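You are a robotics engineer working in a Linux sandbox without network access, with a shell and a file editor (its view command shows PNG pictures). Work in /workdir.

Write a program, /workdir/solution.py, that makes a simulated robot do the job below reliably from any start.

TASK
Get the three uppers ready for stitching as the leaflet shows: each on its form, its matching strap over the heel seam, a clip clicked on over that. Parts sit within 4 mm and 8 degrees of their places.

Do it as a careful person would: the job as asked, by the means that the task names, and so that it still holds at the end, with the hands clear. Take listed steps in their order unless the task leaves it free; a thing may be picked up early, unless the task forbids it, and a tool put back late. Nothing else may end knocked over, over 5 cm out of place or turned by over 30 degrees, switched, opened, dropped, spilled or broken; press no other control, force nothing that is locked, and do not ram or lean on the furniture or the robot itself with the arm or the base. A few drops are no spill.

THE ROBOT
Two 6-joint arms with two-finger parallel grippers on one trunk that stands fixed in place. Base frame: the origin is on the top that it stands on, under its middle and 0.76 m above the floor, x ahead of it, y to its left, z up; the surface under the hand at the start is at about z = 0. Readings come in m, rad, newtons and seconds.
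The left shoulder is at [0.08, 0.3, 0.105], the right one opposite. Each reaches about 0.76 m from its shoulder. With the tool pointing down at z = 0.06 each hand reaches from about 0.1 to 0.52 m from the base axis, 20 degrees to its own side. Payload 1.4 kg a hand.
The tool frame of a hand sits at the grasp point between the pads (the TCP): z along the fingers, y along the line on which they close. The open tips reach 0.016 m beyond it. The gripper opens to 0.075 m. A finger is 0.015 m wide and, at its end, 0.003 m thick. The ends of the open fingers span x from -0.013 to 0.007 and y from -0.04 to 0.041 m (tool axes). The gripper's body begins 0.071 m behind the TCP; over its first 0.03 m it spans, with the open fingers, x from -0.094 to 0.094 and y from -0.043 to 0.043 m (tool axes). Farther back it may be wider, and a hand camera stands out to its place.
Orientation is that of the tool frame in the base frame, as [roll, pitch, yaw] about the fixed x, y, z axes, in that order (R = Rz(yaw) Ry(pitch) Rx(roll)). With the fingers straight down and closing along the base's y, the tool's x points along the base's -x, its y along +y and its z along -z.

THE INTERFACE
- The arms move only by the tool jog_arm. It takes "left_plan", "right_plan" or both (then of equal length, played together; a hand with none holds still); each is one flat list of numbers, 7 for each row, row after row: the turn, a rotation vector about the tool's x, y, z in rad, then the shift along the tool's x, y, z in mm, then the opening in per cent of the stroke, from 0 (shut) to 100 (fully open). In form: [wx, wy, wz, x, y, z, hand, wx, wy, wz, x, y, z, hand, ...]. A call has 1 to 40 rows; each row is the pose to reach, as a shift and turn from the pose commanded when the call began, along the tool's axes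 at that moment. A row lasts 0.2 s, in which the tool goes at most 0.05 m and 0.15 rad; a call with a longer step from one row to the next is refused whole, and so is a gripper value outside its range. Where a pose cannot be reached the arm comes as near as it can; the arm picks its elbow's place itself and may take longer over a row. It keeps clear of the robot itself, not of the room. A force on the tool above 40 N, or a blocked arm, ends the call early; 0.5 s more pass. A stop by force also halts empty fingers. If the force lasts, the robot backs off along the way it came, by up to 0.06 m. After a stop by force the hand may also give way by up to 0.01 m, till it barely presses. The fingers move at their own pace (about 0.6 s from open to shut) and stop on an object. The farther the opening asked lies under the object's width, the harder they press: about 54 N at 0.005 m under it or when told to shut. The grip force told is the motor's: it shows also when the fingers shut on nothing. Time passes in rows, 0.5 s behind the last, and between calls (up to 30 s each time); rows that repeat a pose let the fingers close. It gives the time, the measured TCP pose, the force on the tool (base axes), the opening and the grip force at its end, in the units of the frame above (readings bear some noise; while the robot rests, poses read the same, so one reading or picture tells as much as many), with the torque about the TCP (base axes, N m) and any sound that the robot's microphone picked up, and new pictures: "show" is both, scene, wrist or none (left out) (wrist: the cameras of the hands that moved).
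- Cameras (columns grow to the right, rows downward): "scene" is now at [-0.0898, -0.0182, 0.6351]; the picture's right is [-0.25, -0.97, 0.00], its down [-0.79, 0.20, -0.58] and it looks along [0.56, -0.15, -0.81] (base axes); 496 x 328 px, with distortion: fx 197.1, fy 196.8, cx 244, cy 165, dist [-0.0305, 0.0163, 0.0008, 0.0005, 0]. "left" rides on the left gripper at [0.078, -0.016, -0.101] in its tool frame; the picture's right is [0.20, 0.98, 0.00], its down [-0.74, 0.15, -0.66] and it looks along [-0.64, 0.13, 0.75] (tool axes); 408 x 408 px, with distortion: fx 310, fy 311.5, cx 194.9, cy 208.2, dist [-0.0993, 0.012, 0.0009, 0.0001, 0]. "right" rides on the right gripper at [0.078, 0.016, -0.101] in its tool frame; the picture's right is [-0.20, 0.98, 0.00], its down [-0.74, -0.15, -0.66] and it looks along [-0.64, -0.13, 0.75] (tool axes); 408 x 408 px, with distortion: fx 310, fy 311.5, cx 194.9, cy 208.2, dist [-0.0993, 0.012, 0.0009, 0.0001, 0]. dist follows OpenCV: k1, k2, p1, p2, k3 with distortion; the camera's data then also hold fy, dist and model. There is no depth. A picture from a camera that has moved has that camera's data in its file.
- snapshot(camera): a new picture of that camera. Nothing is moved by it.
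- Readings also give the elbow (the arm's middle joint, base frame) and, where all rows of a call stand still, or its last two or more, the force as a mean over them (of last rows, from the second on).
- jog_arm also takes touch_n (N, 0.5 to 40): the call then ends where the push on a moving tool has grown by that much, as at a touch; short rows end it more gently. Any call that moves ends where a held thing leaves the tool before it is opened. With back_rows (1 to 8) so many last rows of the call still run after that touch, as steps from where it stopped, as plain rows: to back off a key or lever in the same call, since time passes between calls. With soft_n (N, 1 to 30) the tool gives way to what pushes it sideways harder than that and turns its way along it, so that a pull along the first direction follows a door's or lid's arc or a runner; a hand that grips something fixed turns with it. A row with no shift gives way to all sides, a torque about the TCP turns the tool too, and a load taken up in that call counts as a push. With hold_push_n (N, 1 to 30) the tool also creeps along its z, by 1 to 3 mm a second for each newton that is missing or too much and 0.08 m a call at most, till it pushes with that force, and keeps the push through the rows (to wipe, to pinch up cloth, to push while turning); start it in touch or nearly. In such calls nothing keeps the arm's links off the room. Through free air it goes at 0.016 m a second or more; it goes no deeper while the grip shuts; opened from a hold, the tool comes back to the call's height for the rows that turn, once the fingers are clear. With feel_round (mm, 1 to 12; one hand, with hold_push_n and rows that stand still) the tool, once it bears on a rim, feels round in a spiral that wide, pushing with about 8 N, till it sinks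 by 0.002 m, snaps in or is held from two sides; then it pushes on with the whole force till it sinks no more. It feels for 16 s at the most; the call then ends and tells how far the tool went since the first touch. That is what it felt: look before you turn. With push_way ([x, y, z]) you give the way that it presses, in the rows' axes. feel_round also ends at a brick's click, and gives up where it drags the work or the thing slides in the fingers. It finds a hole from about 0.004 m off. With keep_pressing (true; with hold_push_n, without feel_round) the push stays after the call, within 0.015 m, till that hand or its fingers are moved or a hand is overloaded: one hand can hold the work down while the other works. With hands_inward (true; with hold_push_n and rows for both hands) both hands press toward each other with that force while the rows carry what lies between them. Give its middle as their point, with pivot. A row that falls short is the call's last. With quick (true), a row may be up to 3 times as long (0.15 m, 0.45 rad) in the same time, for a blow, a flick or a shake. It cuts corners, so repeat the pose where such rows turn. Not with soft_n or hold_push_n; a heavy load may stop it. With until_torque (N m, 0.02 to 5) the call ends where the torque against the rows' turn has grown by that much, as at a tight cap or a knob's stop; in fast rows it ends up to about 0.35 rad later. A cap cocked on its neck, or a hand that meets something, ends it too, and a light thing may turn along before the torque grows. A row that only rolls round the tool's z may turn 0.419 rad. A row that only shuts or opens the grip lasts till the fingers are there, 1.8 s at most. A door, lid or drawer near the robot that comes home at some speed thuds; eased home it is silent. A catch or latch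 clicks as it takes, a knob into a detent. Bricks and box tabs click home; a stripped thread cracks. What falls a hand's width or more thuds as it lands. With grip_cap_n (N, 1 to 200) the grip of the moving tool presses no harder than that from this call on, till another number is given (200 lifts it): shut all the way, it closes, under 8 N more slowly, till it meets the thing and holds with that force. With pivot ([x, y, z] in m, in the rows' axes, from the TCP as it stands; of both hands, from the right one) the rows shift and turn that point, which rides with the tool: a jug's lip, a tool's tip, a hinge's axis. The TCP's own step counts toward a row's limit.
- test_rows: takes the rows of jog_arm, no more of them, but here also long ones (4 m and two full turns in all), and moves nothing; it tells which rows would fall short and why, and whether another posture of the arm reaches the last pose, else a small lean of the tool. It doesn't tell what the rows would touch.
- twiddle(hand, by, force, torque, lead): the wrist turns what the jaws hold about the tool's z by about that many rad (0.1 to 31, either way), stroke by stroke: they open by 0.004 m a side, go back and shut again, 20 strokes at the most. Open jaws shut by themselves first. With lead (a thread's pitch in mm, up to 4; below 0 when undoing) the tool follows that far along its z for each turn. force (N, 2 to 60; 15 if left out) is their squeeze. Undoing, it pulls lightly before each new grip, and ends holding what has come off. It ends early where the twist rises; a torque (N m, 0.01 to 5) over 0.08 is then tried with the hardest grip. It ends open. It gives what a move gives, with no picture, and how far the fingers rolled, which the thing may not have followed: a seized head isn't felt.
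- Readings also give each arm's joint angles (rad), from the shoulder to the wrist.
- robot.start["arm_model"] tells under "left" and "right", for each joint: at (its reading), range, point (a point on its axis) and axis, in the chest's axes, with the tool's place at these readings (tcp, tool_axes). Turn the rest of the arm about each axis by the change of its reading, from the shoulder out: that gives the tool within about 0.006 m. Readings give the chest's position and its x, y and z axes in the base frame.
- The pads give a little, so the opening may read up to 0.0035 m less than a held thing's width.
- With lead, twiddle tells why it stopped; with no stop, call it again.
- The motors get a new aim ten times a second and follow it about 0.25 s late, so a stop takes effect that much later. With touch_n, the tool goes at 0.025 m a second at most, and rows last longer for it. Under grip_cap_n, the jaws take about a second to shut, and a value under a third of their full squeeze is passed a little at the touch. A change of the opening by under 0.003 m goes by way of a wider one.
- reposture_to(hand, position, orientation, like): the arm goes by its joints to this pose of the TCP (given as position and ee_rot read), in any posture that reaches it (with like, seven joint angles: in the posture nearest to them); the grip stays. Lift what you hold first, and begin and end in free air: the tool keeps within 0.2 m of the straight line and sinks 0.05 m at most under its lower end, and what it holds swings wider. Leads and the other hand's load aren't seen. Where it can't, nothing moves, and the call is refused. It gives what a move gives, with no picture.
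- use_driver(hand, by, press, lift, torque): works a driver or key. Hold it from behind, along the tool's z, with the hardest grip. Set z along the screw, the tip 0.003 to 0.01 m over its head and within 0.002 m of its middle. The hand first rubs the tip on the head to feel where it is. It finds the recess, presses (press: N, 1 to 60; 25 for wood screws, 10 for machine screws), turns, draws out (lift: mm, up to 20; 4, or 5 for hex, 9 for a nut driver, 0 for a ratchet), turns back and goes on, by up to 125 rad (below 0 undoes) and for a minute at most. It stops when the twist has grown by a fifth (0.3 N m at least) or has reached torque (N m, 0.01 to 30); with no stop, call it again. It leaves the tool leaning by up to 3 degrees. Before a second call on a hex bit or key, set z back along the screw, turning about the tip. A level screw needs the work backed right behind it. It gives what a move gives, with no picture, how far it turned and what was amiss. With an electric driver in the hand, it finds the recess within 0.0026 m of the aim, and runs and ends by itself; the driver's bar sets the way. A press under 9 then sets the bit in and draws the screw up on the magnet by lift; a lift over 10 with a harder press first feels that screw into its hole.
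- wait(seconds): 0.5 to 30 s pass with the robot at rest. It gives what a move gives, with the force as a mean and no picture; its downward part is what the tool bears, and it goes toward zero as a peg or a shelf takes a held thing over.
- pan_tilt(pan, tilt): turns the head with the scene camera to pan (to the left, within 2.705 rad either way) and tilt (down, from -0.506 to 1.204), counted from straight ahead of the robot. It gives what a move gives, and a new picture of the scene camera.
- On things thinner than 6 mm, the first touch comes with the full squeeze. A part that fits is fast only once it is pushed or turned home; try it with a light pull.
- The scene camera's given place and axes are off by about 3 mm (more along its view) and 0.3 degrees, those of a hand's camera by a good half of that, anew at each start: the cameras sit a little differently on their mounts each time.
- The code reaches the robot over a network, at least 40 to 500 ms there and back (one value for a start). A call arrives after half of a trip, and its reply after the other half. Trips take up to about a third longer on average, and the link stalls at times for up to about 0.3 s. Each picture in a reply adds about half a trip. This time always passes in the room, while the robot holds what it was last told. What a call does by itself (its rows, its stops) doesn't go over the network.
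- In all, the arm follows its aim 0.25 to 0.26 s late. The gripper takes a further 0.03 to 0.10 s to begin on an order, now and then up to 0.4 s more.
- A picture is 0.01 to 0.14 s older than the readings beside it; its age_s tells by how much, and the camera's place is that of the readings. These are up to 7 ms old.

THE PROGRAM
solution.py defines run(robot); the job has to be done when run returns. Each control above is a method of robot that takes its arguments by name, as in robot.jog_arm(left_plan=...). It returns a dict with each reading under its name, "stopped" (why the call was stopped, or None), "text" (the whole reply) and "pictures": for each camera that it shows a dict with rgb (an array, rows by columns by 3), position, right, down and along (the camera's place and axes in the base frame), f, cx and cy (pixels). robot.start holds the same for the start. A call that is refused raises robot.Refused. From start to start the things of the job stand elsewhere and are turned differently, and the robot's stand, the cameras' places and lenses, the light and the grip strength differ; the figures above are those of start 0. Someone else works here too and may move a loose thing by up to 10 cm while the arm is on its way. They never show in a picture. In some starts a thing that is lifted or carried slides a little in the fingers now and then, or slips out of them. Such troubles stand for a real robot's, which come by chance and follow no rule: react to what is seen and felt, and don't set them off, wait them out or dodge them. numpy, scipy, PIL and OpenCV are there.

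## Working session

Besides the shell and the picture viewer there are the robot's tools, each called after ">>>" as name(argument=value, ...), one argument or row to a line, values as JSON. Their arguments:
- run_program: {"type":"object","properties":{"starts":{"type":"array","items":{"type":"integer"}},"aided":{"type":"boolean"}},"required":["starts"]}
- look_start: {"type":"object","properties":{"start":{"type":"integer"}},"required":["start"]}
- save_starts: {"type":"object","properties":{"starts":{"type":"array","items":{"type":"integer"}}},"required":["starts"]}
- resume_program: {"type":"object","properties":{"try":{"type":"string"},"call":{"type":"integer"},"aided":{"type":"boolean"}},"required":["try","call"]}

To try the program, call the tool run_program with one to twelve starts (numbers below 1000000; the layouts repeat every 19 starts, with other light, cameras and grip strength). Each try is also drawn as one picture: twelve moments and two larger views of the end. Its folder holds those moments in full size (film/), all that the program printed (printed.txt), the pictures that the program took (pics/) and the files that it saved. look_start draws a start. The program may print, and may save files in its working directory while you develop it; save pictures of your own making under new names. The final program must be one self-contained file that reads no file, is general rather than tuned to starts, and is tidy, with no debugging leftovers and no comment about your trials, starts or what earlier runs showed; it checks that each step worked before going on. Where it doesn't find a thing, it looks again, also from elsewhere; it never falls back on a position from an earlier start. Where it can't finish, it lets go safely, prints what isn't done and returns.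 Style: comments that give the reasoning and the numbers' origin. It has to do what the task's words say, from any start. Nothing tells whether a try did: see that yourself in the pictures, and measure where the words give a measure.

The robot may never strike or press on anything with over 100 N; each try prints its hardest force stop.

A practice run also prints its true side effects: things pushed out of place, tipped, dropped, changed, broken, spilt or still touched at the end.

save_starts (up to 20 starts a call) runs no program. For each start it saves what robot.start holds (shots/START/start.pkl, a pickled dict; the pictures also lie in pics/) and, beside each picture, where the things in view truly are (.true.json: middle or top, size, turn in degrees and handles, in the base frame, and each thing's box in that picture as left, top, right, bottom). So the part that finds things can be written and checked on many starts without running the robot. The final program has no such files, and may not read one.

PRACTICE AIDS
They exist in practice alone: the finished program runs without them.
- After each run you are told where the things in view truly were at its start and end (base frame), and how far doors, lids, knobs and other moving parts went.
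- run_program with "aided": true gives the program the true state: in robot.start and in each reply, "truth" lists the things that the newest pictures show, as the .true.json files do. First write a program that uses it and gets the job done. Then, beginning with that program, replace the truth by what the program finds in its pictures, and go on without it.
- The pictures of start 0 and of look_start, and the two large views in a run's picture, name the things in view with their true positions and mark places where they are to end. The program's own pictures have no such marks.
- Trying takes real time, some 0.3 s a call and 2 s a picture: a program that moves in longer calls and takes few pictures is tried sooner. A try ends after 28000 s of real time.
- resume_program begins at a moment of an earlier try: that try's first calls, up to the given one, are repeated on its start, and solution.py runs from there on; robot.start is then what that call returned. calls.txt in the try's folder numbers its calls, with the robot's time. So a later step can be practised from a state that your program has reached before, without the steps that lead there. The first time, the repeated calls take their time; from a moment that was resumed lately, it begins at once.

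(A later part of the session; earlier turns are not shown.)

```bash
cd /workdir && cat src/p9_job.py
```

```text
# ---------------------------------------------------------------------------------- the job

class Job:
    TRIES = 24  # searches and moves that one step may take, stops on the way and failed ones included
    SWEEPS = 4  # vain searches of the table after which a part is given up: one from each side, and one more
    FUMBLES = 3  # troubles with a part in the fingers after which it is set down and taken anew

    def __init__(self, robot):
        self.cell = Cell(robot)
        self.watch = Watch(self.cell)
        self.calibrated = self.reviewed = False
        self.fast = set()  # the clips that have clicked on
        self.failed = defaultdict(list)  # for each part, the last grips in a row that got no hold of it
        self.futile = defaultdict(list)  # and those that held it, but not so that it could go where it was meant to
        self.errands = []  # parts that must be moved out of the way first, and where to
        self.fumbles = 0  # troubles since the held part was taken

    # -- taking and putting

    def take(self, arm, part, grip):
        """Pick a part up, and see that it came free and how it sits in the fingers."""
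        fallen = part.sigma is FALLEN
        for other in set(self.cell.arms.values()) - {arm}:
            other.park()
        self.reach_for(arm, part, grip)
        origin = place_of(self.cell, part)
        self.close_on(arm, part, grip, origin)
        depth = part.local()[2, 3]
        if not self.lift_off(arm, origin):
            self.let_go(arm, origin)
            self.watch.inspect(origin.base)
            raise Trouble(f"the {origin.base.name} came along with the {part.name}")
        self.fast.discard(part)
        if fallen:
            arm.rise(0.075 - part.kind.approach[0][0])
        self.watch.check_hold(arm)
        # The fingers reach 30 mm down an upper's walls.  If half of that is lost, a new grip is safer.
        if origin.footing is ON_TABLE and part.local()[2, 3] - depth > 0.015 and len(self.failed[part]) < 3:
            self.put(arm, origin)
            raise Trouble(f"the {part.name} has slid in the fingers")
        self.failed[part].clear()

    def reach_for(self, arm, part, grip):
        """Bring the open fingers round a part, with a new picture at each stage."""
        kind, fallen = part.kind, part.sigma is FALLEN
        first, second = (0.07, 0.03) if fallen else kind.hovers  # it may lie between things that are 55 mm high
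        axis = UPWARD
        if part.big:  # the fingers pass along an upper's walls, also if it leans or has toppled
            back = -grip.hold[:3, 2] * [1, 0, 1]
            axis = part.pose()[:3, :3] @ np.round(back / np.linalg.norm(back))
            first += 0.025 * (part.lost_at is not None)  # on its side it stands so much higher

        def goal(height=0.):
            T = part.pose() @ grip.pose
            return up(T, height + min(Relief(self.cell.others(part)).lift(T, grip), kind.give), axis)

        arm.opening = grip.opening
        arm.travel(goal(first))
        self.watch.locate(arm, part)
        self.failed[part].append(grip)  # till it has worked
        for height in (first, second) if fallen else (second,):
            arm.settle(arm.within_reach(goal(height)), 1.5 * MM)
        self.watch.locate(arm, part)
        stride = 3.5 * MM if fallen else second / 4
        left = arm.lower(goal(), stride, 9 * MM, axis)
        if left > stride:
            raise Trouble(f"the fingers met something {left / MM:.0f} mm before the {part.name}")
        if part.big:
            self.watch.locate(arm, part)
        if not fallen:  # there the fingertips may stand on the table
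            arm.settle(goal(), 1.5 * MM if part.big else 0.9 * MM)

    def close_on(self, arm, part, grip, origin):
        """Shut the fingers; their width tells whether they have the part as planned."""
        before = arm.tool.pose()
        arm.grip(0)
        if abs(arm.width / grip.span - 1) > 0.3:
            trouble = Trouble(f"the fingers closed to {arm.width / MM:.1f} mm on the {part.name}")
            if part.sigma is FALLEN and not origin.base and arm.width > MM:
                # Any hold will do to get it to where it is easier to take.
                arm.held, arm.grasp, self.fumbles = part, grip._replace(span=arm.width), self.FUMBLES
                part.put(arm.tool, inverse(grip.hold), ASTRAY)
            else:
                arm.grip(grip.opening)
            raise trouble
        # The pads centre the part and turn it flat against them.  How far a slanted one rolls is uncertain,
        # and so is whether a jerk of the hand, of up to 4 mm, came before they had hold or after.
        errors = np.array([gap(T, part.pose() @ grip.pose) for T in (before, arm.tool.pose())]) * [1, 0, 1, 0, 1, 0]
        roll = apart(grip.pose, grip.hold)[1] * np.array([0, 0.03, 0, 0.8, 0, 0.2])
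        sigma = np.linalg.norm([part.kind.slip, roll, errors.std(0)], axis=0)
        arm.held, arm.grasp, self.fumbles = part, grip, 0
        part.put(arm.tool, step(errors.mean(0)) @ inverse(grip.hold), sigma)

    def lift_off(self, arm, place):
        """Raise the held part and tell whether it came free.  If an upper comes along, both go down again."""
        start, height, base = arm.tool.pose(), arm.held.kind.approach[0][0], place.base
        if base and base.kind is UPPER_KIND:
            arm.draw_up(0.027, place.pose())  # 5 mm more than a strap's short leg
            base.loosen()
            if base in self.cell.look(arm, base):
                arm.lower(start, 3 * MM)
                return False
            height -= 0.027
        arm.rise(height)
        return True

    def put(self, arm, place):
        """Bring the held part to a place, with a new picture at each stage, lower it and let go."""
        cell, part, kind = self.cell, arm.held, arm.held.kind
        pressed, clicks = kind is CLIP_KIND and place.base in cell.uppers.values(), cell.clicks

        def goal(height=0., back=0.):
            return up(place.pose() @ shift(y=-back) @ place.release @ inverse(part.local()), height)

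        arm.travel(goal(*kind.approach[0]))
        if place.base:  # the table is found by touch alone
            self.watch.check_hold(arm, place.base)
            for offsets in kind.approach[1:]:
                arm.settle(arm.within_reach(goal(*offsets)), 0.8 * MM)
                self.watch.check_hold(arm, place.base)
            arm.settle(goal(*kind.approach[-1]), 0.8 * MM)
        lift = Relief(cell.others(part)).lift(goal(), arm.grasp)
        if lift > kind.fall or arm.margin(goal()) < -JOINT_MARGIN:
            raise Trouble(f"the {part.name} has slid too far in the fingers")
        if pressed:  # a clip clicks at about 5 N; it gets up to 16
            arm.lower(goal(-4 * MM), kind.stride, 18 * MM)
            home = cell.clicks > clicks
        else:  # the others fall the last bit
            home = arm.lower(goal(max(lift, 0.5 * MM)), kind.stride) < 6 * MM or not place.base
        if not home and self.lift_off(arm, place):  # what holds against a pull is home too
            part.sigma = LET_GO
            raise Trouble(f"the {part.name} did not go home")
        if pressed:
            self.fast.add(part)
        self.let_go(arm, place)

    def let_go(self, arm, place):
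        part, arm.held = arm.held, None
        part.put(place.base, place.rest, place.footing)
        arm.grip(arm.grasp.opening)
        if place.footing is FALLEN:  # it topples as it is let go, so it must be looked for
            part.lose()
            self.failed[part].clear()
        arm.rise(0.05 if part.big else 0.03)

    def put_away(self, arm):
        """Free the hand: hang the part up or, if it keeps giving trouble, set it on the table as it is held."""
        cell, part = self.cell, arm.held
        places = spots(cell, part, part.kind.rests + [part.pose() @ shift(*inverse(part.pose())[:3, 3])])
        if self.fumbles < self.FUMBLES:
            places += perches(cell, part)
        self.put(arm, Planner(cell, part).next_move(places)[2])

    def set_upright(self, upper):
        """Stand a toppled upper on the table; the search for it that follows shows whether it does."""
        arm, grip, path = Planner(self.cell, upper).righting(self.failed[upper])
        self.take(arm, upper, grip)
        self.fumbles = self.FUMBLES  # this grip is of no other use
        arm.travel(path[0], path[0][2, 3] + np.array([0.08, 0.13]))  # the toe may hang down on the way
        for T in path[1:-1]:
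            arm.glide(T, stride=0.008)
        arm.held = None
        upper.lose()
        arm.grip(grip.opening)
        arm.glide(path[-1])
        arm.rise(0.05)

    # -- the steps

    def goals(self, part, upper):
        """Where a part belongs: the upper on its form, a strap or a clip over that upper's seam."""
        if part is upper:
            return [seat_of(self.cell, upper)]
        # An upper may sit 1.5 mm to one side on its form.  The strap goes halfway between its seam and the
        # form's middle, and the clip halfway between the seam and the strap, so that each is close to both.
        hook = HOOK[upper.paint]
        if part.kind is STRAP_KIND:
            return [Place(upper, hook @ shift(gap(upper.local() @ hook, SEAT[upper.paint] @ hook)[X] / 2), ON_EDGE)]
        seat = hook @ shift(*gap(hook, self.cell.straps[upper.paint].local())[:2] / 2) @ CLIP_SEAT
        return [Place(upper, seat @ turn(Z, way), ON_EDGE) for way in (0, np.pi)]

    def advance(self, part, goals, check):
        """Do what is due next to get the part to one of the places that `goals` lists, and then `check`."""
        self.reviewed = False
        arm = next((arm for arm in self.cell.arms.values() if arm.held), None)
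        if arm and (arm.held is not part or self.fumbles >= self.FUMBLES):
            self.put_away(arm)
        elif not part.known():
            if self.watch.sweeps[part]:  # it may be hidden by an upper that is not where it is believed
                self.watch.inspect_all()
            self.watch.seek(part)
        elif part.big and not arm and part.pose()[2, 2] < 0.6:
            self.set_upright(part)
        else:
            places, aim = goals(), None
            if not arm:
                try:
                    if len(self.failed[part]) >= 2 and self.make_room(part):
                        return
                    arm, grip, aim = Planner(self.cell, part).next_move(places, self.failed[part] + self.futile[part])
                except Trouble:
                    self.make_room(part)
                    part.lose()  # a new look may show it otherwise
                    raise
                self.take(arm, part, grip)
            place = Planner(self.cell, part).next_move(places)[2]
            self.put(arm, place)
            if place in places:
                check()
            elif aim and aim.base is not place.base:
                self.futile[part].append(arm.grasp)

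    def make_room(self, part):
        """If a part has fallen into or against an upper, plan to set that aside and get the part off the board."""
        cell = self.cell
        near = {upper: np.linalg.norm(moved(upper.pose(), upper.mesh.points) - middle(part), axis=1).min()
                for upper in cell.uppers.values() if upper.parent is cell.board}
        if part.sigma is not FALLEN or min(near.values(), default=1) > 0.11:  # so far the hand's body reaches
            return False
        upper = min(near, key=near.get)
        self.errands = [(upper, lambda: spots(cell, upper, upper.kind.rests)),
                        (part, lambda: perches(cell, part) + spots(cell, part, part.kind.rests))]
        self.failed[part].clear()
        part.lose()  # it may roll when the upper is gone
        return True

    def fitting(self, part, upper):
        """The action that brings a part nearer to its place on this upper, or the upper to its form."""
        return lambda: self.advance(part, lambda: self.goals(part, upper), lambda: self.watch.inspect(upper))

    def prepare(self):
        cell = self.cell
        cell.find(cell.board, cell.holder, *cell.uppers.values())
        if not cell.board.known():
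            raise Trouble("the head's camera does not see the board")
        self.watch.calibrate()
        self.calibrated = True

    def review(self):
        self.watch.inspect_all()
        self.reviewed = True

    def open_steps(self):
        """What is left to do, in the leaflet's order: a text and an action for each step."""
        cell = self.cell
        if not self.calibrated:
            yield "finding the board", self.prepare
        if not cell.holder.known():
            yield "finding the holder", functools.partial(self.watch.seek, cell.holder)
        for part, goals in self.errands:
            done = functools.partial(self.errands.pop, 0)
            yield f"the {part.name} out of the way", functools.partial(self.advance, part, goals, done)
        for paint in (BLACK, BLUE, RED):  # black first: that clears the table beside the board
            upper = cell.uppers[paint]
            if not seat_of(cell, upper).holds(upper):
                yield f"the {upper.name} on its form", self.fitting(upper, upper)
        bare = [upper for upper in cell.uppers.values() if not self.fast & set(cell.riders(upper))]
        for upper in bare:  # red first: its strap may need a stop on a free heel
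            strap = cell.straps[upper.paint]
            if not Place(upper, HOOK[upper.paint], ON_EDGE).holds(strap):
                yield f"the {strap.name} over its seam", self.fitting(strap, upper)
        for upper in bare:
            free = [clip for clip in cell.clips if clip not in self.fast or clip.parent not in cell.uppers.values()]
            clip = max(free, key=lambda clip: clip.parent is not cell.holder)  # one that is on its way comes first
            yield f"a clip on the {upper.name}", self.fitting(clip, upper)
        if not self.reviewed:
            yield "the last look at all three", self.review

    def attempt(self, action):
        """Run an action; after trouble, draw the hands up."""
        try:
            action()
        except Trouble as trouble:
            print(f"Trouble: {trouble}.")
            self.fumbles += 1
            for part in self.cell.things:
                if part.sigma is FALLEN:  # the fingers may have shoved it
                    part.lose()
            for arm in self.cell.arms.values():
                height = arm.tool.pose()[2, 3]
                if height < 0.11:
                    with contextlib.suppress(Trouble):
                        arm.rise(max(0.04, 0.09 - height))  # clear of the 60 mm high heels

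    def work(self):
        """Always do the first open step, so that one that has come undone is done again."""
        tries = Counter()
        for text, action in iter(lambda: next(self.open_steps(), None), None):
            tries[text] += 1
            if tries[text] > self.TRIES or self.SWEEPS in self.watch.sweeps.values():
                return
            self.attempt(action)

    def finish(self):
        """Set down what is still held, take the hands clear and tell what is not done."""
        for arm in self.cell.arms.values():
            for _ in range(5):
                if arm.held:
                    self.attempt(functools.partial(self.put_away, arm))
            self.attempt(arm.park)
        left = [text for text, _ in self.open_steps()]
        left = left or [f"the {strap.name} is not seen under its clip"
                        for strap in self.cell.straps.values() if not strap.known()]
        print(f"Not done: {'; '.join(left)}." if left else "All three uppers are ready for stitching.")


def run(robot):
    job = Job(robot)
    try:
        job.work()
    finally:
        job.finish()
```

>>> resume_program(
  try="033_start84",
  call=114,
)

```text
start 84: the program ran to its end; ended at 816 s after 145 calls; force stops 0; side effects: none; picture: runs/035_start84/film.png
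truly, at the start (base frame, m): red moulded upper middle [0.422, -0.599, 0.027], turned 172.0 degrees; black moulded upper middle [0.297, -0.03, 0.028], turned -87.0 degrees; blue moulded upper middle [0.269, 0.156, 0.029], turned -44.0 degrees; binding clip middle [0.17, -0.568, 0.04], turned -58.0 degrees; binding clip middle [0.195, -0.608, 0.04], turned -58.0 degrees; binding clip middle [0.219, -0.648, 0.04], turned -58.0 degrees; gel heel pad middle [0.375, 0.42, 0.018], turned -90.0 degrees; white bow middle [0.45, 0.425, 0.005], turned -82.0 degrees; forefoot cushion middle [0.313, 0.42, 0.017], turned -90.0 degrees; leaflet middle [0.598, -0.236, 0.135], turned -91.0 degrees; parts rest middle [0.3, 0.462, 0.008], turned -90.0 degrees; right insole middle [0.295, 0.5, 0.017], turned -90.0 degrees; right cup sole middle [0.3, 0.597, 0.007], turned -88.0 degrees; strap holder middle [0.216, -0.595, 0.032], turned -58.0 degrees
truly, at the end (base frame, m): red moulded upper middle [0.341, -0.445, 0.049], turned 38.0 degrees; red folded strap middle [0.262, -0.622, 0.043], turned -58.0 degrees; black moulded upper middle [0.345, -0.279, 0.04], turned -90.0 degrees; black folded strap middle [0.212, -0.542, 0.043], turned -58.0 degrees; blue moulded upper middle [0.348, -0.395, 0.041], turned -90.0 degrees; blue folded strap middle [0.237, -0.582, 0.043], turned -58.0 degrees; binding clip middle [0.17, -0.568, 0.04], turned -58.0 degrees; binding clip middle [0.195, -0.608, 0.04], turned -58.0 degrees; binding clip middle [0.219, -0.648, 0.04], turned -58.0 degrees; forefoot cushion middle [0.313, 0.42, 0.017], turned -90.0 degrees; parts rest middle [0.3, 0.462, 0.008], turned -90.0 degrees; strap holder middle [0.216, -0.595, 0.032], turned -58.0 degrees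; gel heel pad middle [0.375, 0.42, 0.018], turned -90.0 degrees; white bow middle [0.45, 0.425, 0.005], turned -82.0 degrees; leaflet middle [0.598, -0.236, 0.135], turned -91.0 degrees
head's camera does not see the board. | head's camera does not see the board. | head's camera does not see the board. | head's camera does not see the board. | head's camera does not see the board. | Not done GIVEN UP finding the board
```

```bash
cd /workdir && ls runs | tail -3 && cat ev2.sh
```

```text
034_start13
034_start9
035_start84
#!/bin/bash
# recovery story of a run
awk '/FORCED|left the fingers|Trouble/{on=1} on' runs/$1/trace.txt | grep "^## \(take\|put\|Trouble\|FORCED\|Not\)\|search.*upper" | grep -v "left the fingers" | python3 -c "
import sys,re
for l in sys.stdin:
    l=re.sub(r'-?\d+\.\d*',lambda m:str(round(float(m[0]))),l); l=re.sub(r'( \d+/\d+){3,}',' ..',l); print(l.replace(' right','').replace(' tilt 0','').replace('None','-').strip())" | sed 's/  */ /g; s/## //; s/Trouble: the/!/; s/from where it is to its place//; s/\[ /[/; s/ \]/]/' | uniq -c | sed 's/^ *1 //' | cut -c1-${2:-170}
```

```bash
cd /workdir && cat src/p6_cell.py && cat src/p8_watch.py
```

```text
# ------------------------------------------------------------------------------- the cell

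# Where to look for a part: at `poses` on a parent, each moved by the level `shifts`, within `sigma`.
Guess = namedtuple("Guess", "parent sigma poses shifts")
# Swing (degrees) and reach of the right and the left arm, and the head's pan, for views past the arms.
LOOKOUTS = [((), (), 0), ((50, 0.45), (), -0.7),
            ((-75, 0.42), (70, 0.42), 0.15), ((70, 0.45), (70, 0.42), -0.95)]
# Generous blocks round the head's pole: its foot, and the shaft that slants backward.
POLE = (block((-52, 52), (-52, 52), (0, 75), FINGER)
        + block((-25, 45), (-35, 35), (0, 400), FINGER).placed(turn(Y, -15 * DEG)))

# Half length, half width, bottom and top of an arm's foot plate, its column and the shoulder's motor.
ARM_BASE = [(0.04, 0.1, 0, 0.025), (0.04, 0.045, 0, 0.14), (0.054, 0.05, 0.085, 0.122)]
# The leaflet stands behind the board and leans away from it.
LEAFLET, LEAFLET_WIDTH = shift(0, 0.165) @ turn(X, -15 * DEG), 0.42


class Cell:
    """The robot and what it knows of the things round it."""

    def __init__(self, robot):
        belief = Belief()
        self.robot, self.belief, self.clicks = robot, belief, 0
        self.arms = {side: Arm(self, side) for side in ("right", "left")}
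        self.head, self.shade = Part(belief, "head camera"), Part(belief, "robot")
        self.shade.anchor, self.head.blinds = np.eye(4), [self.shade]
        self.board = Part(belief, "board", board_mesh(), WOOD)
        self.leaflet = -0.28, 0.28  # what is kept free for it along the board, until its edge is seen
        self.holder = Part(belief, "holder", holder_mesh(), WOOD)
        self.uppers = {paint: Part(belief, f"{name} upper", upper_mesh(paint), paint, UPPER_KIND)
                       for paint, name in NAMES.items()}
        self.straps = {paint: Part(belief, f"{name} strap", strap_mesh(paint), paint, STRAP_KIND)
                       for paint, name in NAMES.items()}
        self.clips = [Part(belief, "clip", clip_mesh(), YELLOW, CLIP_KIND) for _ in CLIP_SLOTS]
        self.things = [self.board, self.holder, *self.uppers.values(), *self.straps.values(), *self.clips]
        for clip, slot in zip(self.clips, CLIP_SLOTS):
            clip.put(self.holder, slot, ON_EDGE)
        self.read(robot.start)

    def read(self, reply):
        self.reply = reply
        self.clicks += any(sound in str(reply.get("heard")) for sound in ("snap", "click"))
        for arm in self.arms.values():
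            arm.read(reply)

    def call(self, control, **arguments):
        try:
            reply = getattr(self.robot, control)(**arguments)
        except self.robot.Refused as refusal:
            raise Trouble(f"{control} was refused: {refusal}") from None
        if "right_position" in reply:  # a snapshot comes without readings
            self.read(reply)
        return reply

    def riders(self, part):
        return [thing for thing in self.things if thing.parent is part and thing.anchor is not None]

    def others(self, part):
        """The known things, but for this part and what it carries."""
        return [thing for thing in self.things if thing.known() and part not in thing.lineage()]

    def fixtures(self):
        """Boxes (pose, low corner, high corner) round what is never moved."""
        boxes = [(shift(z=-1), -np.ones(3) * [2, 2, 1], np.ones(3) * [2, 2, 1]),  # the table
                 (shift(), np.array([-0.3, -0.045, 0]), np.array([0.045, 0.045, 1]))]  # the head's pole
        boxes += [(shift(*shoulder[:2]), np.array([-x, -y, low]), np.array([x, y, high]))
                  for shoulder in SHOULDER.values() for x, y, low, high in ARM_BASE]
        if self.board.known():
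            left, right = self.leaflet
            boxes.append((self.board.pose() @ LEAFLET, np.array([left, -0.01, -0.05]), np.array([right, 0.19, 0.3])))
        return boxes

    def obstacles(self, but=None):
        return self.fixtures() + [(thing.pose(), thing.mesh.points.min(0), thing.mesh.points.max(0))
                                  for thing in self.others(but)]

    # -- looking

    def fit(self, view, camera, subjects, start=None):
        others = [part for part in self.things + camera.blinds if part.known() and part not in subjects]
        return Fit(view, camera, subjects, others, start)

    def expected(self, view, camera, parts):
        """The depth and the paint that these parts should show in each pixel."""
        grid = np.stack(np.meshgrid(*[np.arange(1, size, 3) for size in view.size]), -1)
        back = inverse(camera.pose())
        return [cv2.resize(np.float32(image).reshape(grid.shape[:2]), tuple(view.size), interpolation=cv2.INTER_NEAREST)
                for image in cast([(part.mesh, back @ part.pose()) for part in parts], view.rays(grid))[:2]]

    def sight(self, view, camera, part):
        known = dict.fromkeys(self.others(part) + camera.blinds + [self.shade])
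        return Sight(view, camera.pose(), part, *self.expected(view, camera, list(known)))

    def blobs(self, view, camera, part, size):
        """Where patches (`size` px or more) of the part's paint lie that no known thing explains."""
        sight = self.sight(view, camera, part)
        likeness = view.maps[part.paint] if part.big else view.areas(part.paint)
        blobs = cv2.GaussianBlur(likeness * (1 - sight.explained), (0, 0), size / 2)
        v, u = np.nonzero((blobs == cv2.dilate(blobs, np.ones((17, 17)))) & (blobs > 0.25))
        rays, eye = view.rays(np.c_[u, v][np.argsort(-blobs[v, u])]), camera.pose()
        depth = cast([(thing.mesh, inverse(eye) @ thing.pose()) for thing in self.others(part)], rays)[0]
        depth = np.minimum(depth, eye[2, 3] / np.maximum(-rays @ eye[2, :3], 1e-3))  # or the table
        depth -= 0.02 if part.big else 0.005  # the patch is about half the part's height before what is behind it
        spots = moved(eye, rays * depth[:, None])
        spots = spots[(spots[:, 0] > -0.05) & (np.linalg.norm(spots - SHOULDER["right"], axis=1) < 0.82)]
        return spots if part.big else spots[clearance(spots, self.fixtures()[1:]) > 0]  # not the leaflet's drawings

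    def search(self, view, camera, part, guesses):
        """Fit the likeliest poses of each guess and keep the best, if it is convincing.

        With no sigma in a guess, the part is where it was and the camera is not."""
        riders, hidden = self.riders(part), self.expected(view, camera, camera.blinds)[1] == FINGER

        def match(T, shifts, x=None):
            back, shifts = inverse(camera.pose(x)), shifts @ levelled(T)[:3, :3].T
            items = [(part.mesh, back @ T)] + [(rider.mesh, back @ T @ rider.local()) for rider in riders]
            scores = scan(view, items, shifts @ back[:3, :3].T, hidden)
            return scores.max(), shift(*shifts[scores.argmax()]) @ T

        # The head's camera shows so few borders that the painted areas must bear them out; near by,
        # a strap seen on edge has hardly any area.
        before, rated, least = (part.parent, part.anchor, part.sigma), [], 0.35 if camera is self.head else -0.1
        for parent, sigma, poses, shifts in guesses:
            base = parent.pose() if parent else np.eye(4)
            hits = sorted((match(base @ T, shifts) for T in poses), key=lambda hit: -hit[0])
            for area, T in hits[:5 if len(guesses) < 3 else 2]:
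                if area > least - 0.25:
                    if sigma is not None:
                        part.put(parent, inverse(base) @ T, sigma)
                    fit = self.fit(view, camera, [part], inverse(camera.pose()) @ T if sigma is None else None)
                    area = match(part.pose(fit.x), np.zeros((1, 3)), fit.x)[0]
                    if fit.convinces(part) and area > least:
                        rating = (area + 0.5) * fit.share(part) * (0.85 if sigma is ASTRAY else 1)  # it fits anything
                        rated.append((rating, (parent, part.anchor, sigma), fit))
        part.parent, part.anchor, part.sigma = before
        if rated:
            _, found, fit = max(rated, key=lambda choice: choice[0])
            if found[2] is not None:
                part.put(*found)
            fit.accept()
        return bool(rated)

    def spot(self, view, part):
        """Look for a part all over the table in a picture of the head's camera."""
        # Board and holder must be within the right arm's reach; the left can hand uppers on to it.
        spots = [spot for spot in self.blobs(view, self.head, part, 7)
                 if part.kind or np.linalg.norm(spot - SHOULDER["right"]) < 0.6]
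        poses = [shift(*spot[:2]) @ turn(Z, yaw * DEG) for spot in spots[:5] for yaw in range(0, 360, 15)]
        # The blob may lie anywhere on the part.
        return self.search(view, self.head, part, [Guess(None, ON_TABLE, poses, grid_of(*part.mesh.points.max(0)[:2]))])

    def spot_leaflet(self, view):
        """Find the leaflet's left edge, to within 10 mm: the paper is a third brighter than table and wall."""
        xs, T = np.arange(-0.34, -0.1, 0.002), inverse(self.head.pose()) @ self.board.pose() @ LEAFLET
        pixels = view.pixel(moved(T, [[(x, 0, z) for x in xs] for z in np.arange(0.03, 0.26, 0.01)]))
        red = cv2.remap(view.rgb, np.float32(pixels), None, cv2.INTER_LINEAR, borderMode=cv2.BORDER_REPLICATE)[..., 0]
        rise = np.median(cv2.filter2D(np.log(red + 1), -1, np.sign(np.arange(-6, 7))[None] / 6), 0)
        if rise.max() > 0.15:
            self.leaflet = xs[rise.argmax()] + np.array([-0.01, LEAFLET_WIDTH + 0.01])

    def overview(self, picture):
        """The view of the head's camera, with the robot as it stands in it."""
        view, self.head.anchor = View(picture), frame(picture["right"], picture["along"], picture["position"])
        self.shade.mesh = POLE + self.arms["right"].outline() + self.arms["left"].outline()
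        return view

    def find(self, *parts):
        """Find big parts with the head's camera, moving the arms out of its way; tells whether all were."""
        for right, left, pan in LOOKOUTS:
            self.arms["left"].park(*left)
            self.arms["right"].park(*right)
            view = self.overview(self.call("pan_tilt", pan=pan, tilt=0.98)["pictures"]["scene"])
            for part in parts:
                if not part.known() and self.spot(view, part):
                    part.loosen()  # this camera's place is itself some millimetres off
                    if part is self.board:
                        self.spot_leaflet(view)
            if all(part.known() for part in parts):
                return True
        return False

    def snap(self, arm):
        self.view = View(self.call("snapshot", camera=arm.side)["pictures"][arm.side])
        self.shade.mesh = POLE + self.arms["right"].outline(1) + self.arms["left"].outline(1)

    def look(self, arm, *wanted, again=False, lenient=()):
        """Fit parts in a picture of the hand's camera; returns those that are not as expected.

        What rides on them, the board and the empty fingers are fitted too: they tie down the camera.
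        Those, and the `lenient` ones, pass when they show too few borders to be judged."""
        if not again:
            self.snap(arm)
        riders = [rider for part in wanted if part is not self.board for rider in self.riders(part)]
        subjects = list(dict.fromkeys([*wanted, *riders, self.board] + ([] if arm.held else [arm.fingers])))
        missing = []
        while subjects:
            fit = self.fit(self.view, arm.camera, subjects)
            wrong = [part for part in subjects
                     if not fit.convinces(part) and (fit.shown[part] > 11 or part in wanted and part not in lenient)]
            if not wrong:
                fit.accept()
                break
            missing.append(min(wrong, key=fit.share))
            subjects.remove(missing[-1])
        return missing


def grid_of(x, y):
    """Up to some 400 shifts that cover so much to either side."""
    pitch = max(np.sqrt(x * y) / 10, 1.5 * MM)
    return np.array(list(itertools.product(*[np.arange(-half, half + pitch / 2, pitch) for half in (x, y, 0)])))


# --------------------------------------------------------------------------------- watching

def along(reach):
    """Shifts along the edge that a part hangs on, so many mm to either side."""
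    return np.outer(np.arange(-reach, reach + 1) * MM, [1, 0, 0])


def round_heel(upper, T):
    """Pose T, and that pose moved up to 14 mm either way along the rim, which has a radius of 27 mm at the heel."""
    centre = HOOK[upper.paint] @ shift(y=0.027)
    return [centre @ turn(Z, angle * DEG) @ inverse(centre) @ T for angle in sorted(range(-30, 31, 3), key=abs)]


def middle(part):
    return moved(part.pose(), part.mesh.middle)


def bearings(point, aside):
    """Yaws (degrees) for a look at a point: about so far aside from the right arm's line to it."""
    x, y, _ = point - SHOULDER["right"]
    return np.arctan2(y, x) / DEG + aside + np.array([0, -20, 20, -45, 45, -90, 90, 180])


class Watch:
    """Keeps the belief true with the hands' cameras."""

    def __init__(self, cell):
        self.cell, self.right = cell, cell.arms["right"]
        self.losses, self.sweeps = Counter(), Counter()  # how often each part was lost, and sought in vain

    def calibrate(self):
        """Views of the bolted board from several sides reveal the right arm's errors."""
        cell, arm, board = self.cell, self.right, self.cell.board
        board.loosen(spread(4, 4, 0.1, 0.05, 0.05, 0.5))
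        arm.opening, seen = STROKE, 0
        for yaw, x, y in [(90, 0, -0.05), (130, 0.06, -0.04), (175, 0.06, -0.06), (60, -0.12, -0.05),
                          (5, -0.05, -0.05), (50, 0.02, -0.1)]:
            arm.travel(board.pose() @ shift(x, y, 0.13) @ pointing(yaw, 12))
            cell.snap(arm)
            poses = [board.pose() @ turn(Z, angle * DEG) for angle in range(-9, 10, 3)]
            seen += (seen and not cell.look(arm, board, again=True)
                     or cell.search(cell.view, arm.camera, board, [Guess(None, None, poses, grid_of(0.04, 0.04))]))
        if seen < 3:
            board.lose()
            raise Trouble("the hand's camera does not see the board")

    def hooks(self, part, T):
        """How a strap or clip may hang that was at pose T or right above: the same way round, moved along its edge."""
        return [Guess(place.base, ON_EDGE, round_heel(place.base, place.rest), along(0)) if place.base.kind else
                Guess(place.base, ON_EDGE, [place.rest], along(20))  # the holder's slots are 47 mm apart
                for place in berths(self.cell, part)
                if np.linalg.norm((place.pose() - T)[:2, 3]) < 0.04 and apart(place.pose(), T)[1] < 1]

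    def guesses(self, part, spot):
        """How a big part may rest near a spot: on its form, level, leaning on something or, after a fall, toppled."""
        guesses = [Guess(place.base, place.footing, [place.rest], along(0))
                   for place in berths(self.cell, part) if np.linalg.norm(place.pose()[:3, 3] - spot) < 0.05]
        relief = Relief(self.cell.others(part))
        height, shifts = float(spot[2] + relief.sunk(spot[None], relief.exact)), grid_of(0.06, 0.06)

        def poses(height, rolls):
            attitudes = [turn(Z, yaw * DEG) @ rolled(roll) for yaw in np.arange(0, 360, 7.5) for roll in rolls]
            return [resting(part, shift(*spot) @ T @ shift(*-part.mesh.middle), height) for T in attitudes]

        guesses += [Guess(None, ON_TABLE, poses(level, [0]), shifts) for level in {0., height}]
        if part.kind:
            guesses.append(Guess(None, ASTRAY, poses(height, [-35, -15, 15, 35]), shifts))
        if part.kind and part.lost_at is not None:
            guesses += [Guess(None, ASTRAY, poses(min(height, BOARD_TOP * MM), rolls), shifts)
                        for rolls in ([-160, 180, 160], [-130, -100, -70, 70, 100, 130])]
        return guesses

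    def refind(self, arm, part):
        """Search the last picture round where a part was."""
        guesses = self.guesses(part, middle(part)) if part.big else self.hooks(part, part.pose())
        if not self.cell.search(self.cell.view, arm.camera, part, guesses):
            part.lose()
            raise Trouble(f"the {part.name} is not where it was")

    def locate(self, arm, part):
        """Make sure in a new picture where a part is that the hand is about to take, and what it rests on."""
        expected, things = part.pose(), [thing for thing in part.lineage()[::-1] if thing is not self.cell.board]
        for thing in things:
            thing.loosen()
        missing = self.cell.look(arm, *things)
        for thing in things:
            if thing in missing and thing.sigma is not FALLEN:  # that may lie out of sight; the grip will tell
                self.refind(arm, thing)
        if any(apart(expected, part.pose()) > [0.025, 15 * DEG]):
            raise Trouble(f"the {part.name} has moved")

    def check_hold(self, arm, base=None):
        """See how the held part sits in the fingers, and where the thing is that it goes on."""
        cell, part = self.cell, arm.held
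        bases = [] if base in (None, cell.board) else [base]
        for thing in [part] + bases:
            thing.loosen()
        missing = cell.look(arm, part, *bases, lenient=[part, *bases])
        if part in missing:  # it slides down between the pads and swings about them
            poses = [PAD @ turn(Y, angle * DEG) @ inverse(PAD) @ part.local() for angle in range(-30, 31, 6)]
            slides = np.outer(np.arange(-0.6, 0.1, 0.02) * np.ptp(part.mesh.points[:, 2]), [0, 0, 1])
            if not cell.search(cell.view, arm.camera, part, [Guess(arm.tool, part.sigma, poses, slides)]):
                raise Trouble(f"the {part.name} is not seen in the fingers")
        part.sigma = part.kind.slip
        for thing in bases + (cell.riders(base) if base in cell.uppers.values() else []):
            if thing in missing:
                self.refind(arm, thing)
                raise Trouble(f"the {thing.name} has moved")

    def inspect(self, upper):
        """Look at an upper on its form and at what hangs on its heel; if in doubt, from other sides too."""
        cell, arm, seat = self.cell, self.right, seat_of(self.cell, upper)
        doubtful = [upper] + cell.riders(upper)
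        covered = [cell.straps[upper.paint]] if any(thing.kind is CLIP_KIND for thing in doubtful) else []
        # From the side a strap stands out against the background; from a little behind, the form's tag shows too.
        for yaws in [(20, 160, 90), (160, 20, 90), (65, 115, 90)]:
            heel = seat.pose() @ HOOK[upper.paint]
            if doubtful and arm.gaze(heel[:3, 3], 0.17, heading(heel) / DEG + np.array(yaws)):
                for thing in doubtful:  # with more freedom, a missing strap would be fitted to the heel itself
                    thing.loosen(ON_EDGE if thing.kind is STRAP_KIND else LET_GO)
                missing = cell.look(arm, *doubtful, lenient=covered)
                doubtful = [thing for thing in doubtful if thing in missing]
        for rider in cell.riders(upper):
            rider.sigma = ON_EDGE
        if seat.holds(upper):
            upper.put(cell.board, levelled(upper.local(), BOARD_TOP * MM), ON_FORM)
        for thing in doubtful:
            self.refind(arm, thing)

    def inspect_all(self):
        for upper in self.cell.uppers.values():
            if upper.parent is self.cell.board:
                self.inspect(upper)

    def survey_holder(self, wanted):
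        """See which way the holder faces and where these parts hang, from more sides if the fingers hide one."""
        cell, arm, holder = self.cell, self.right, self.cell.holder
        views = [holder.pose() @ turn(Z, side * DEG) @ shift(-0.04, 0, 0.12) @ pointing(0, 10)
                 for side in range(-150, 180, 60)]
        arm.opening = STROKE
        for T in sorted(views, key=lambda T: -arm.margin(arm.within_reach(T)))[:3]:
            wanted = [part for part in wanted if not part.known()]
            if wanted:
                arm.travel(T)
                cell.look(arm)
                self.refind(arm, holder)
            for part in wanted:
                cell.search(cell.view, arm.camera, part, [Guess(holder, ON_EDGE, STRAP_SLOTS, along(20))]
                            if part.lost_at is None else self.hooks(part, part.lost_at))

    def revisit(self, part):
        """A strap or clip that was lost right over an edge may still hang there."""
        for base, sigma, (rest, *_), _ in self.hooks(part, part.lost_at)[:1]:
            if base is self.cell.holder:
                self.survey_holder([part])
            else:
                part.put(base, rest, sigma)
                with contextlib.suppress(Trouble):
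                    self.inspect(base)

    def identify(self, part, spot):
        """Search two close pictures round a spot for a big part; the second looks across what the first has shown."""
        cell, arm, yaws = self.cell, self.right, bearings(spot, 0)
        for _ in range(2):
            part.parent = part.anchor = None
            if not arm.gaze(spot, 0.25, yaws):
                return False
            cell.look(arm)
            if not cell.search(cell.view, arm.camera, part, self.guesses(part, spot)):
                return False
            spot, yaws = middle(part), heading(part.pose()) / DEG + np.array([20, -20, 160, -160, 50, -50, 130, -130])
        return True

    def pinpoint(self, part, spot):
        """Work out how a fallen strap or clip lies near a spot, from a picture from above and three from the sides."""
        cell, arm, sights = self.cell, self.right, []
        for aside, lean in [(90, -20), (100, 5), (0, 5), (-100, 5)]:
            if arm.gaze(spot, 0.21, bearings(spot, aside), lean):
                cell.look(arm)
                if not sights:
                    blobs = cell.blobs(cell.view, arm.camera, part, 6)
                    spot = next((blob for blob in blobs if np.linalg.norm(blob - spot) < 0.05), None)
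                    if spot is None:
                        return False
                sights.append(cell.sight(cell.view, arm.camera, part))
        if all(a.back[2, :3] @ b.back[2, :3] > np.cos(20 * DEG) for a, b in itertools.combinations(sights, 2)):
            return False  # views so much alike tell no depth
        relief = Relief(cell.others(part))
        T, support = likeliest(sights, part, spot, relief)
        points = moved(T, part.mesh.points)
        # A part in the open gets 200 to 500 mm², one against its own colour 80 to 150.  And it cannot float.
        if support < 60 or relief.sunk(points, relief.widened) < -8 * MM:
            return False
        part.put(None, up(T, max(relief.sunk(points, relief.narrowed), 0)), FALLEN)
        return True

    def sweep(self, part):
        """Go over the table with the right hand's camera, outward from where the part was, from a new side."""
        cell, arm, tried = self.cell, self.right, []
        aside, lean = [(90, -15), (0, 5), (-90, 5)][self.sweeps[part] % 3]
        last = (cell.board if part.big else cell.holder).pose() if part.lost_at is None else part.lost_at
        # A small part hardly bounces farther than 0.15 m, and someone may move it by 0.1 m more.
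        origin, reach = last[:3, 3] * [1, 1, 0], 1 if part.big else 0.25 + 0.05 * self.sweeps[part]
        for point in [origin] + sorted(bench(cell, 0.14), key=lambda point: np.linalg.norm(point - origin)):
            if np.linalg.norm(point - origin) < reach and arm.gaze(point, 0.29, bearings(point, aside), lean):
                cell.look(arm)
                blobs = [spot for spot in cell.blobs(cell.view, arm.camera, part, 24 if part.big else 6)
                         if np.linalg.norm(spot - origin) < reach
                         and all(np.linalg.norm(spot - old) > (0.06 if part.big else 0.025) for old in tried)]
                for spot in blobs[:2]:
                    tried.append(spot)
                    if (self.identify if part.big else self.pinpoint)(part, spot):
                        return
        self.sweeps[part] += 1
        raise Trouble(f"the {part.name} is nowhere to be seen")

    def sunken(self, part):
        """Whether the part, where it is believed to be, would be inside something."""
        relief = Relief(self.cell.others(part))
        return relief.sunk(moved(part.pose(), part.mesh.points), relief.narrowed) > 5 * MM

    def seek(self, part):
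        """Find a part that is not known, or the thing that it rests on."""
        part = part.lineage()[-1]
        self.losses[part] += part.lost_at is not None
        if part.big:
            self.cell.find(part)
            # The head's camera takes it to lie on the table; where it would sink into something, it lies on that.
            if part.known() and self.sunken(part) and not self.identify(part, middle(part)):
                part.lose()
        elif part.lost_at is None:
            self.survey_holder([strap for strap in self.cell.straps.values() if strap.lost_at is None])
        elif self.losses[part] % 3:  # one that is lost again and again may not hang as it seems to
            self.revisit(part)
        if not part.known():
            self.sweep(part)
```

```bash
cd /workdir && cat src/p7_plan.py && grep -n "END" runs/033_start84/trace.txt; sed -n 105,120p runs/033_start84/calls.txt; head -c 1500 runs/035_start84/trace.txt
```

```text
# --------------------------------------------------------------------------------- planning

@dataclass(eq=False)
class Place:
    """Where a part can rest: a pose on another thing or, with no base, on the table."""

    base: Part | None
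    rest: np.ndarray
    footing: np.ndarray  # the part's sigma there
    release: np.ndarray = field(default_factory=shift)  # leads on to the pose in which it is let go
    cost: float = 0.

    def pose(self):
        return self.base.pose() @ self.rest if self.base else self.rest

    def holds(self, part):
        """Within 3 mm and 6 degrees: the job's 4 and 8, less what the pictures may be off."""
        angle = 1.5 if part.big else 6  # an upper is long: at 1.5 degrees its ends are 3 mm off
        return part.known() and part.parent is self.base and all(apart(self.rest, part.local()) < [3 * MM, angle * DEG])


def seat_of(cell, upper):
    return Place(cell.board, SEAT[upper.paint], ON_FORM)


def place_of(cell, part):
    """Where a part rests now.  A fallen strap or clip may have caught on an upper, with the wall between its legs."""
    between = [(part.pose(), MM * np.array([-10, -4, -20]), MM * np.array([10, 4, 0]))]
    for upper in cell.uppers.values() if part.sigma is FALLEN else []:
        if upper.known() and clearance(moved(upper.pose(), upper.mesh.points), between).min() < 0:
            return Place(upper, inverse(upper.pose()) @ part.pose(), FALLEN)
    return Place(part.parent, part.local(), part.sigma)


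def berths(cell, part):
    """The free places on other things that a part fits."""
    if part.big:
        return [seat_of(cell, part)] if part.kind else []
    slots, lift = (STRAP_SLOTS, np.eye(4)) if part.kind is STRAP_KIND else (CLIP_SLOTS, CLIP_SEAT)
    places = [Place(cell.holder, slot @ turn(Z, way), ON_EDGE)
              for slot in slots for way in (0, np.pi) if cell.holder.known()]
    # A heel is harder to leave again, the more so with the long leg inside.
    places += [Place(upper, HOOK[paint] @ lift @ turn(Z, way), ON_EDGE, cost=0.4 + way / 5) for way in (0, np.pi)
               for paint, upper in cell.uppers.items() if seat_of(cell, upper).holds(upper)]
    taken = [thing.pose() for thing in cell.others(part) if thing.kind is part.kind]
    return [place for place in places if all(apart(place.pose(), T)[0] > 0.025 for T in taken)]


def perches(cell, part):
    """Where a strap or clip can wait.  On the holder's straight edges it may be let go aslant: it swings back."""
    places = berths(cell, part)
    return [place for place in places if part.kind is STRAP_KIND and place.base is not cell.holder] + [
        replace(place, release=up(turn(Y, tilt * DEG), 7.5 * MM * abs(np.sin(tilt * DEG))), cost=abs(tilt) / 100)
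        for place in places if place.base is cell.holder for tilt in (0, 25, -25, 48, -48)]


def bench(cell, pitch):
    """Points on the stretch of table that the job's things are laid out on."""
    points = itertools.product(np.arange(-0.42, 0.43, pitch), np.arange(-0.23, 0.1, pitch), [0])
    return moved(cell.board.pose(), list(points))


def spots(cell, part, rests):
    """Free places on the table for a part that lies in one of these ways; the nearer, the cheaper."""
    boxes, here, points = cell.obstacles(part)[1:], part.pose()[:3, 3], bench(cell, 0.06)
    if not part.big:  # a dozen that leave room for the hand, where the right arm moves most freely
        points = points[clearance(points, boxes) > 0.06]
        points = points[np.argsort(abs(np.linalg.norm(points - SHOULDER["right"], axis=1) - 0.3))[:12]]
    places, outline = [], part.mesh.points[::len(part.mesh.points) // 60 + 1]
    for rest, yaw, roll in itertools.product(rests, range(0, 360, 30), part.kind.rolls):
        T = resting(part, turn(Z, yaw * DEG) @ rest)
        release = inverse(T) @ resting(part, T @ turn(Z, roll * DEG))
        poses = np.array([shift(x, y) @ T for x, y, _ in points]).reshape(-1, 4, 4)
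        for T in poses[clearance(moved(poses, outline), boxes).min(1) > 0.03]:
            cost = 0.6 + np.linalg.norm(T[:3, 3] - here) + abs(roll) / 100
            places.append(Place(None, T, ON_TABLE if part.big else FALLEN, release, cost))
    return places


def distrust(grip, failed):
    """What a grip costs more for being like those that have failed."""
    return 0.3 * sum(apart(grip.pose, other.pose)[1] < 0.25 for other in failed)


class Planner:
    """Finds the cheapest chain of moves that gets a part to a goal.

    A stop on the way lets the hand take a new grip, or the left arm pass the part on to the right."""

    SPARE = 3 * MM  # room left in a plan for the part to sit a little otherwise in the fingers

    def __init__(self, cell, part):
        self.cell, self.part, self.kind = cell, part, part.kind
        self.relief, self.fixtures = Relief(cell.others(part)), cell.fixtures()[1:]
        # Only the right arm is calibrated well enough to take small parts and to fit any.
        self.arms = list(cell.arms.values())[:1 + part.big]

    def strain(self, poses, grip, allowance, spare):
        """For each of the hand's poses and each arm, what it costs to be there; infinite where it cannot be."""
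        costs = np.full((len(poses), len(self.arms)), np.inf)
        # The hand comes from above, so the fingers must point down and close nearly level.
        some = np.flatnonzero((poses[:, 2, 2] < -0.3) & (abs(poses[:, 2, 1]) < 0.42))
        if not len(some):
            return costs
        margins = np.stack([np.minimum(arm.margin(poses[some]), arm.margin(up(poses[some], self.kind.approach[-1][0])))
                            for arm in self.arms], 1)
        some, margins = some[margins.max(1) > -0.01], margins[margins.max(1) > -0.01]
        if len(some):
            T = poses[some]
            lift, room = self.relief.lift(T, grip), clearance(moved(T, BODY), self.fixtures).min(1) - spare
            cost = 0.6 * lift / allowance + ramp(-room, -0.03, 0) ** 2 + 0.6 * ramp(np.arccos(-T[:, 2, 2]), 0.4, 1.2)
            costs[some] = np.where((margins > -0.01) & ((lift < allowance) & (room > 0))[:, None],
                                   cost[:, None] + ramp(-margins, -0.12, 0.01) ** 2, np.inf)
        return costs

    def taking(self, grips, poses):
        """Costs by pose, grip and arm; the left arm is the second choice."""
        return np.stack([self.strain(np.array(poses) @ grip.pose, grip, self.kind.give, self.SPARE) + grip.cost
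                         for grip in grips], 1) + 0.3 * np.arange(len(self.arms))

    def putting(self, grips, places, spare=SPARE):
        """Costs by place, grip and arm."""
        poses = np.array([place.pose() @ place.release for place in places])
        extra = np.array([[[place.cost, np.inf if place.base else place.cost][:len(self.arms)]] for place in places])
        return np.stack([self.strain(poses @ grip.hold, grip, self.kind.fall, spare) for grip in grips], 1) + extra

    def next_move(self, goals, failed=()):
        """The arm, grip and place of the first move."""
        part, grips = self.part, self.kind.grips
        if self.cell.riders(part):  # the crank must not be over a heel with something on it
            grips = [grip for grip in grips if grip.pose[1, 0] < 0]
        if part.parent in [arm.tool for arm in self.arms]:
            firsts = [arm.grasp._replace(hold=inverse(part.local())) for arm in self.arms if arm.held is part]
            start, spare = np.array([0 if arm.held is part else np.inf for arm in self.arms]), 0
        else:
            downward = [grip for grip in self.kind.rough if not part.parent and (part.pose() @ grip.pose)[2, 2] < -0.6]
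            firsts = grips + roughened(downward)
            start = self.taking(firsts, [part.pose()])[0]
            for k in np.flatnonzero(start.min(1) < np.inf):
                start[k] += distrust(firsts[k], failed)
            best = np.argsort(start.min(1))[:np.clip(np.sum(start.min(1) < np.inf), 1, 120)]
            firsts, start, spare = [firsts[k] for k in best], start[best], self.SPARE
        total, stops = start + self.putting(firsts, goals, spare), []
        upright = part.pose()[2, :3]  # no grip turns a part right over on the table
        rests = [rest for rest in self.kind.rests if rest[2, :3] @ upright > -0.3]
        # Stops are only worked out while the best chain so far costs more than one with them would.
        for least, more in [(1.2, lambda: perches(self.cell, part)), (2.6, lambda: spots(self.cell, part, rests))]:
            if start.min() < np.inf and total.min() > least and (stops := stops + more()):
                taking = self.taking(grips, [stop.pose() for stop in stops])
                putting = self.putting(grips, goals + stops)
                ahead = np.r_[np.zeros(len(goals)), np.full(len(stops), np.inf)][:, None, None]
                for _ in range(3):  # what is still to pay from each place, with up to three more moves
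                    ahead[len(goals):, 0, 0] = 1 + (taking + (putting + ahead).min(0)).min((1, 2))
                total = start + self.putting(firsts, goals + stops, spare) + ahead
        if total.min() == np.inf:
            raise Trouble(f"no grip gets the {part.name} from where it is to its place")
        place, grip, arm = np.unravel_index(total.argmin(), total.shape)
        return self.arms[arm], firsts[grip], (goals + stops)[place]

    def righting(self, failed):
        """The arm, the grip and the hand's poses that get a toppled upper upright, or ready for it, on a free place."""
        part, boxes, least, best = self.part, self.cell.obstacles(self.part)[1:], np.inf, None
        places = spots(self.cell, part, [np.eye(4)])
        for grip, roll in toppled_grips() if places else []:
            paths = np.array([[place.rest] for place in places]) @ landing(part, grip, roll)
            load = np.vstack([BODY[::3], moved(inverse(grip.hold), part.mesh.points[::16])])
            for arm, start in zip(self.arms, self.taking([grip], [part.pose()])[0, 0] + distrust(grip, failed)):
                margins = arm.margin(paths).min(1)
                if roll == 180:  # the hand must then be able to come back the other way round
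                    margins = np.minimum(margins, arm.margin(paths[:, 0] @ turn(Z, np.pi)))
                for place, path, margin in zip(places, paths, margins):
                    cost = start + place.cost + 2 * ramp(-margin, -0.3, 0) ** 2
                    if margin > 0 and cost < least and min(clearance(moved(path[0], load), boxes).min(),
                                                           clearance(moved(path, BODY[::3]), boxes).min()) > 0.02:
                        least, best = cost, (arm, grip, path)
        if not best:
            raise Trouble(f"no grip gets the {part.name} upright")
        return best


2029:END board [ 342.2 -285.7   -0.1] -89.8 None
2030:END holder [ 215.4 -593.7   -0. ] -58.2 None
2031:END black upper [ 344.2 -287.6   12. ] -89.9 board
2032:END blue upper [ 347.6 -402.3   12.1] -90.2 board
2033:END clip [ 169.1 -567.1   39.8] -58.2 holder
2034:END clip [ 193.9 -607.1   39.8] -58.2 holder
2035:END clip [ 218.7 -647.    39.8] -58.2 holder
105 185.6 s jog_arm
106 185.8 s snapshot
107 188.1 s jog_arm
108 189.0 s jog_arm
109 189.8 s jog_arm
110 191.3 s jog_arm
111 193.7 s jog_arm
112 193.8 s snapshot
113 198.9 s jog_arm
114 201.7 s jog_arm
115 203.3 s pan_tilt
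116 207.6 s jog_arm
117 207.7 s snapshot
118 229.4 s jog_arm
119 229.6 s snapshot
120 235.7 s jog_arm
  search1 c1 board False 4s 54/107 54/107
  search2 c1 holder False 4s 1/18 2/17
  search3 c1 red upper True 2s 11/15 6/15 6/21 5/22 7/27 None [ 398.4 -497.3    0.     0.    -0.    42.2] sig 0.3
  search4 c1 black upper True 4s 48/48 49/49 22/29 21/27 50/50 None [ 353.5 -285.3    0.     0.1   -0.   -88.9] sig 0.3
  search5 c1 blue upper True 2s 40/49 42/52 19/51 17/52 41/52 None [ 358.5 -404.6    0.     0.    -0.   -89.9] sig 0.3
c2 t224 r n25 [345.9  42.6 168.1] F [-1.6 -0.7 -0.6] w74.6
  search6 c3 board False 3s 32/32 9/23 18/23 32/32 11/24
  search7 c3 holder True 2s 35/36 33/33 41/42 33/34 33/40 None [ 215.5 -594.1    0.    -0.     0.   -57.8] sig 0.3
c4 t234 l n11 [204.1 692.8 171. ] F [1.3 1.8 0.7] w75.1
c5 t241 r n30 [ 174.5 -706.5  170.8] F [-1.1  2.2 -0.1] w74.6
c6 t242 r n1 [ 168.  -705.9  170.5] F [ 1.  -3.1  1.6] w74.6
  search8 c7 board False 3s
c8 t254 r n30 [327.5  53.9 170.7] F [-1.9 -1.  -1.6] w74.6
c9 t255 r n6 [212.9 124.4 171.2] F [0.2 0.1 1.9] w74.6
  search9 c10 board False 1s
## Trouble: the head's camera does not see the board.
c11 t261 l n11 [306.8 473.5 171.3] F [ 0.4 -0.1  0.6] w75.1
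c12 t268 r n30 [ 255.9 -528.8  167.8] F [ 0.3 -0.3  0.5] w74.6
  search10 c13 board False 3s 53/64 52/63
c14 t279 r n26 [350.9  43.1 171.6] F [-0.6 -1.  -0.6] w74.6
  search11 c15 board False 1s 5/21
c16 t284 l n11 [204.3 695.3 172.4] F [-1.2 -1.2 -1.1] w75.1
c17 t291 r n30 [ 171.  -705.4  170.9] F [ 0.3 -1.   0.8] w74.6
c18 t292 r n1 [ 169.2 -706.   170. ] F [ 1.1 -2.
```

```bash
cd /workdir && grep -h "END board" runs/029_start66/trace.txt runs/028_start65/trace.txt; sed -n '172,180p' runs/029_start66/calls.txt; sed -n '114,122p' runs/028_start65/calls.txt; grep -n "left the fingers" runs/029_start66/trace.txt runs/028_start65/trace.txt | cut -c1-200 | head; sed -n '/^def rolled/,/^UPPER_KIND/p' src/p4b_kinds.py | head -120
```

```text
END board [ 344.  -228.    -0.1] -90.0 None
END board [ 342.7 -278.7   -0.2] -89.9 None
172 535.3 s jog_arm
173 537.4 s jog_arm
174 537.9 s snapshot
175 546.7 s jog_arm
176 550.6 s jog_arm
177 552.1 s pan_tilt
178 561.9 s jog_arm
179 563.8 s pan_tilt
180 570.4 s jog_arm
114 331.3 s jog_arm
115 332.1 s jog_arm
116 333.0 s jog_arm
117 333.2 s snapshot
118 350.3 s jog_arm
119 354.2 s jog_arm
120 356.0 s pan_tilt
121 364.8 s jog_arm
122 366.4 s pan_tilt
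runs/029_start66/trace.txt:43:## Trouble: the black upper has left the fingers.
runs/029_start66/trace.txt:70:## Trouble: the black upper has left the fingers.
runs/029_start66/trace.txt:157:## Trouble: the blue upper has left the fingers.
runs/029_start66/trace.txt:218:## Trouble: the red upper has left the fingers.
runs/028_start65/trace.txt:80:## Trouble: the blue upper has left the fingers.
runs/028_start65/trace.txt:112:## Trouble: the red upper has left the fingers.
def rolled(roll):
    """An upper rolled about its length (degrees).  On its back, the high heel tips it by 6.5 degrees."""
    return turn(X, -6.5 * DEG * ramp(abs(roll), 100, 150)) @ turn(Y, roll * DEG)


@dataclass(eq=False)
class Kind:
    """How a kind of part is handled."""

    grips: list
    rough: list          # more grips, for a part that has fallen
    give: float          # to clear what is under the fingers, a grip may be taken so much higher
    fall: float          # and the part let go so much higher
    hovers: tuple        # the heights from which the hand looks before it takes the part
    approach: list       # and each (height, way back from the toe) from which it looks before it lowers it
    stride: float        # how far it is lowered in one call
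    slip: np.ndarray     # how it may shift in the hand
    rests: list          # how it can lie on the table
    rolls: tuple = (0,)  # by how many degrees about its length it may be off that when it is let go


# A form is 15 mm high and narrows toward its top, so it guides an upper that is let go over it.
UPPER_KIND = Kind(
```

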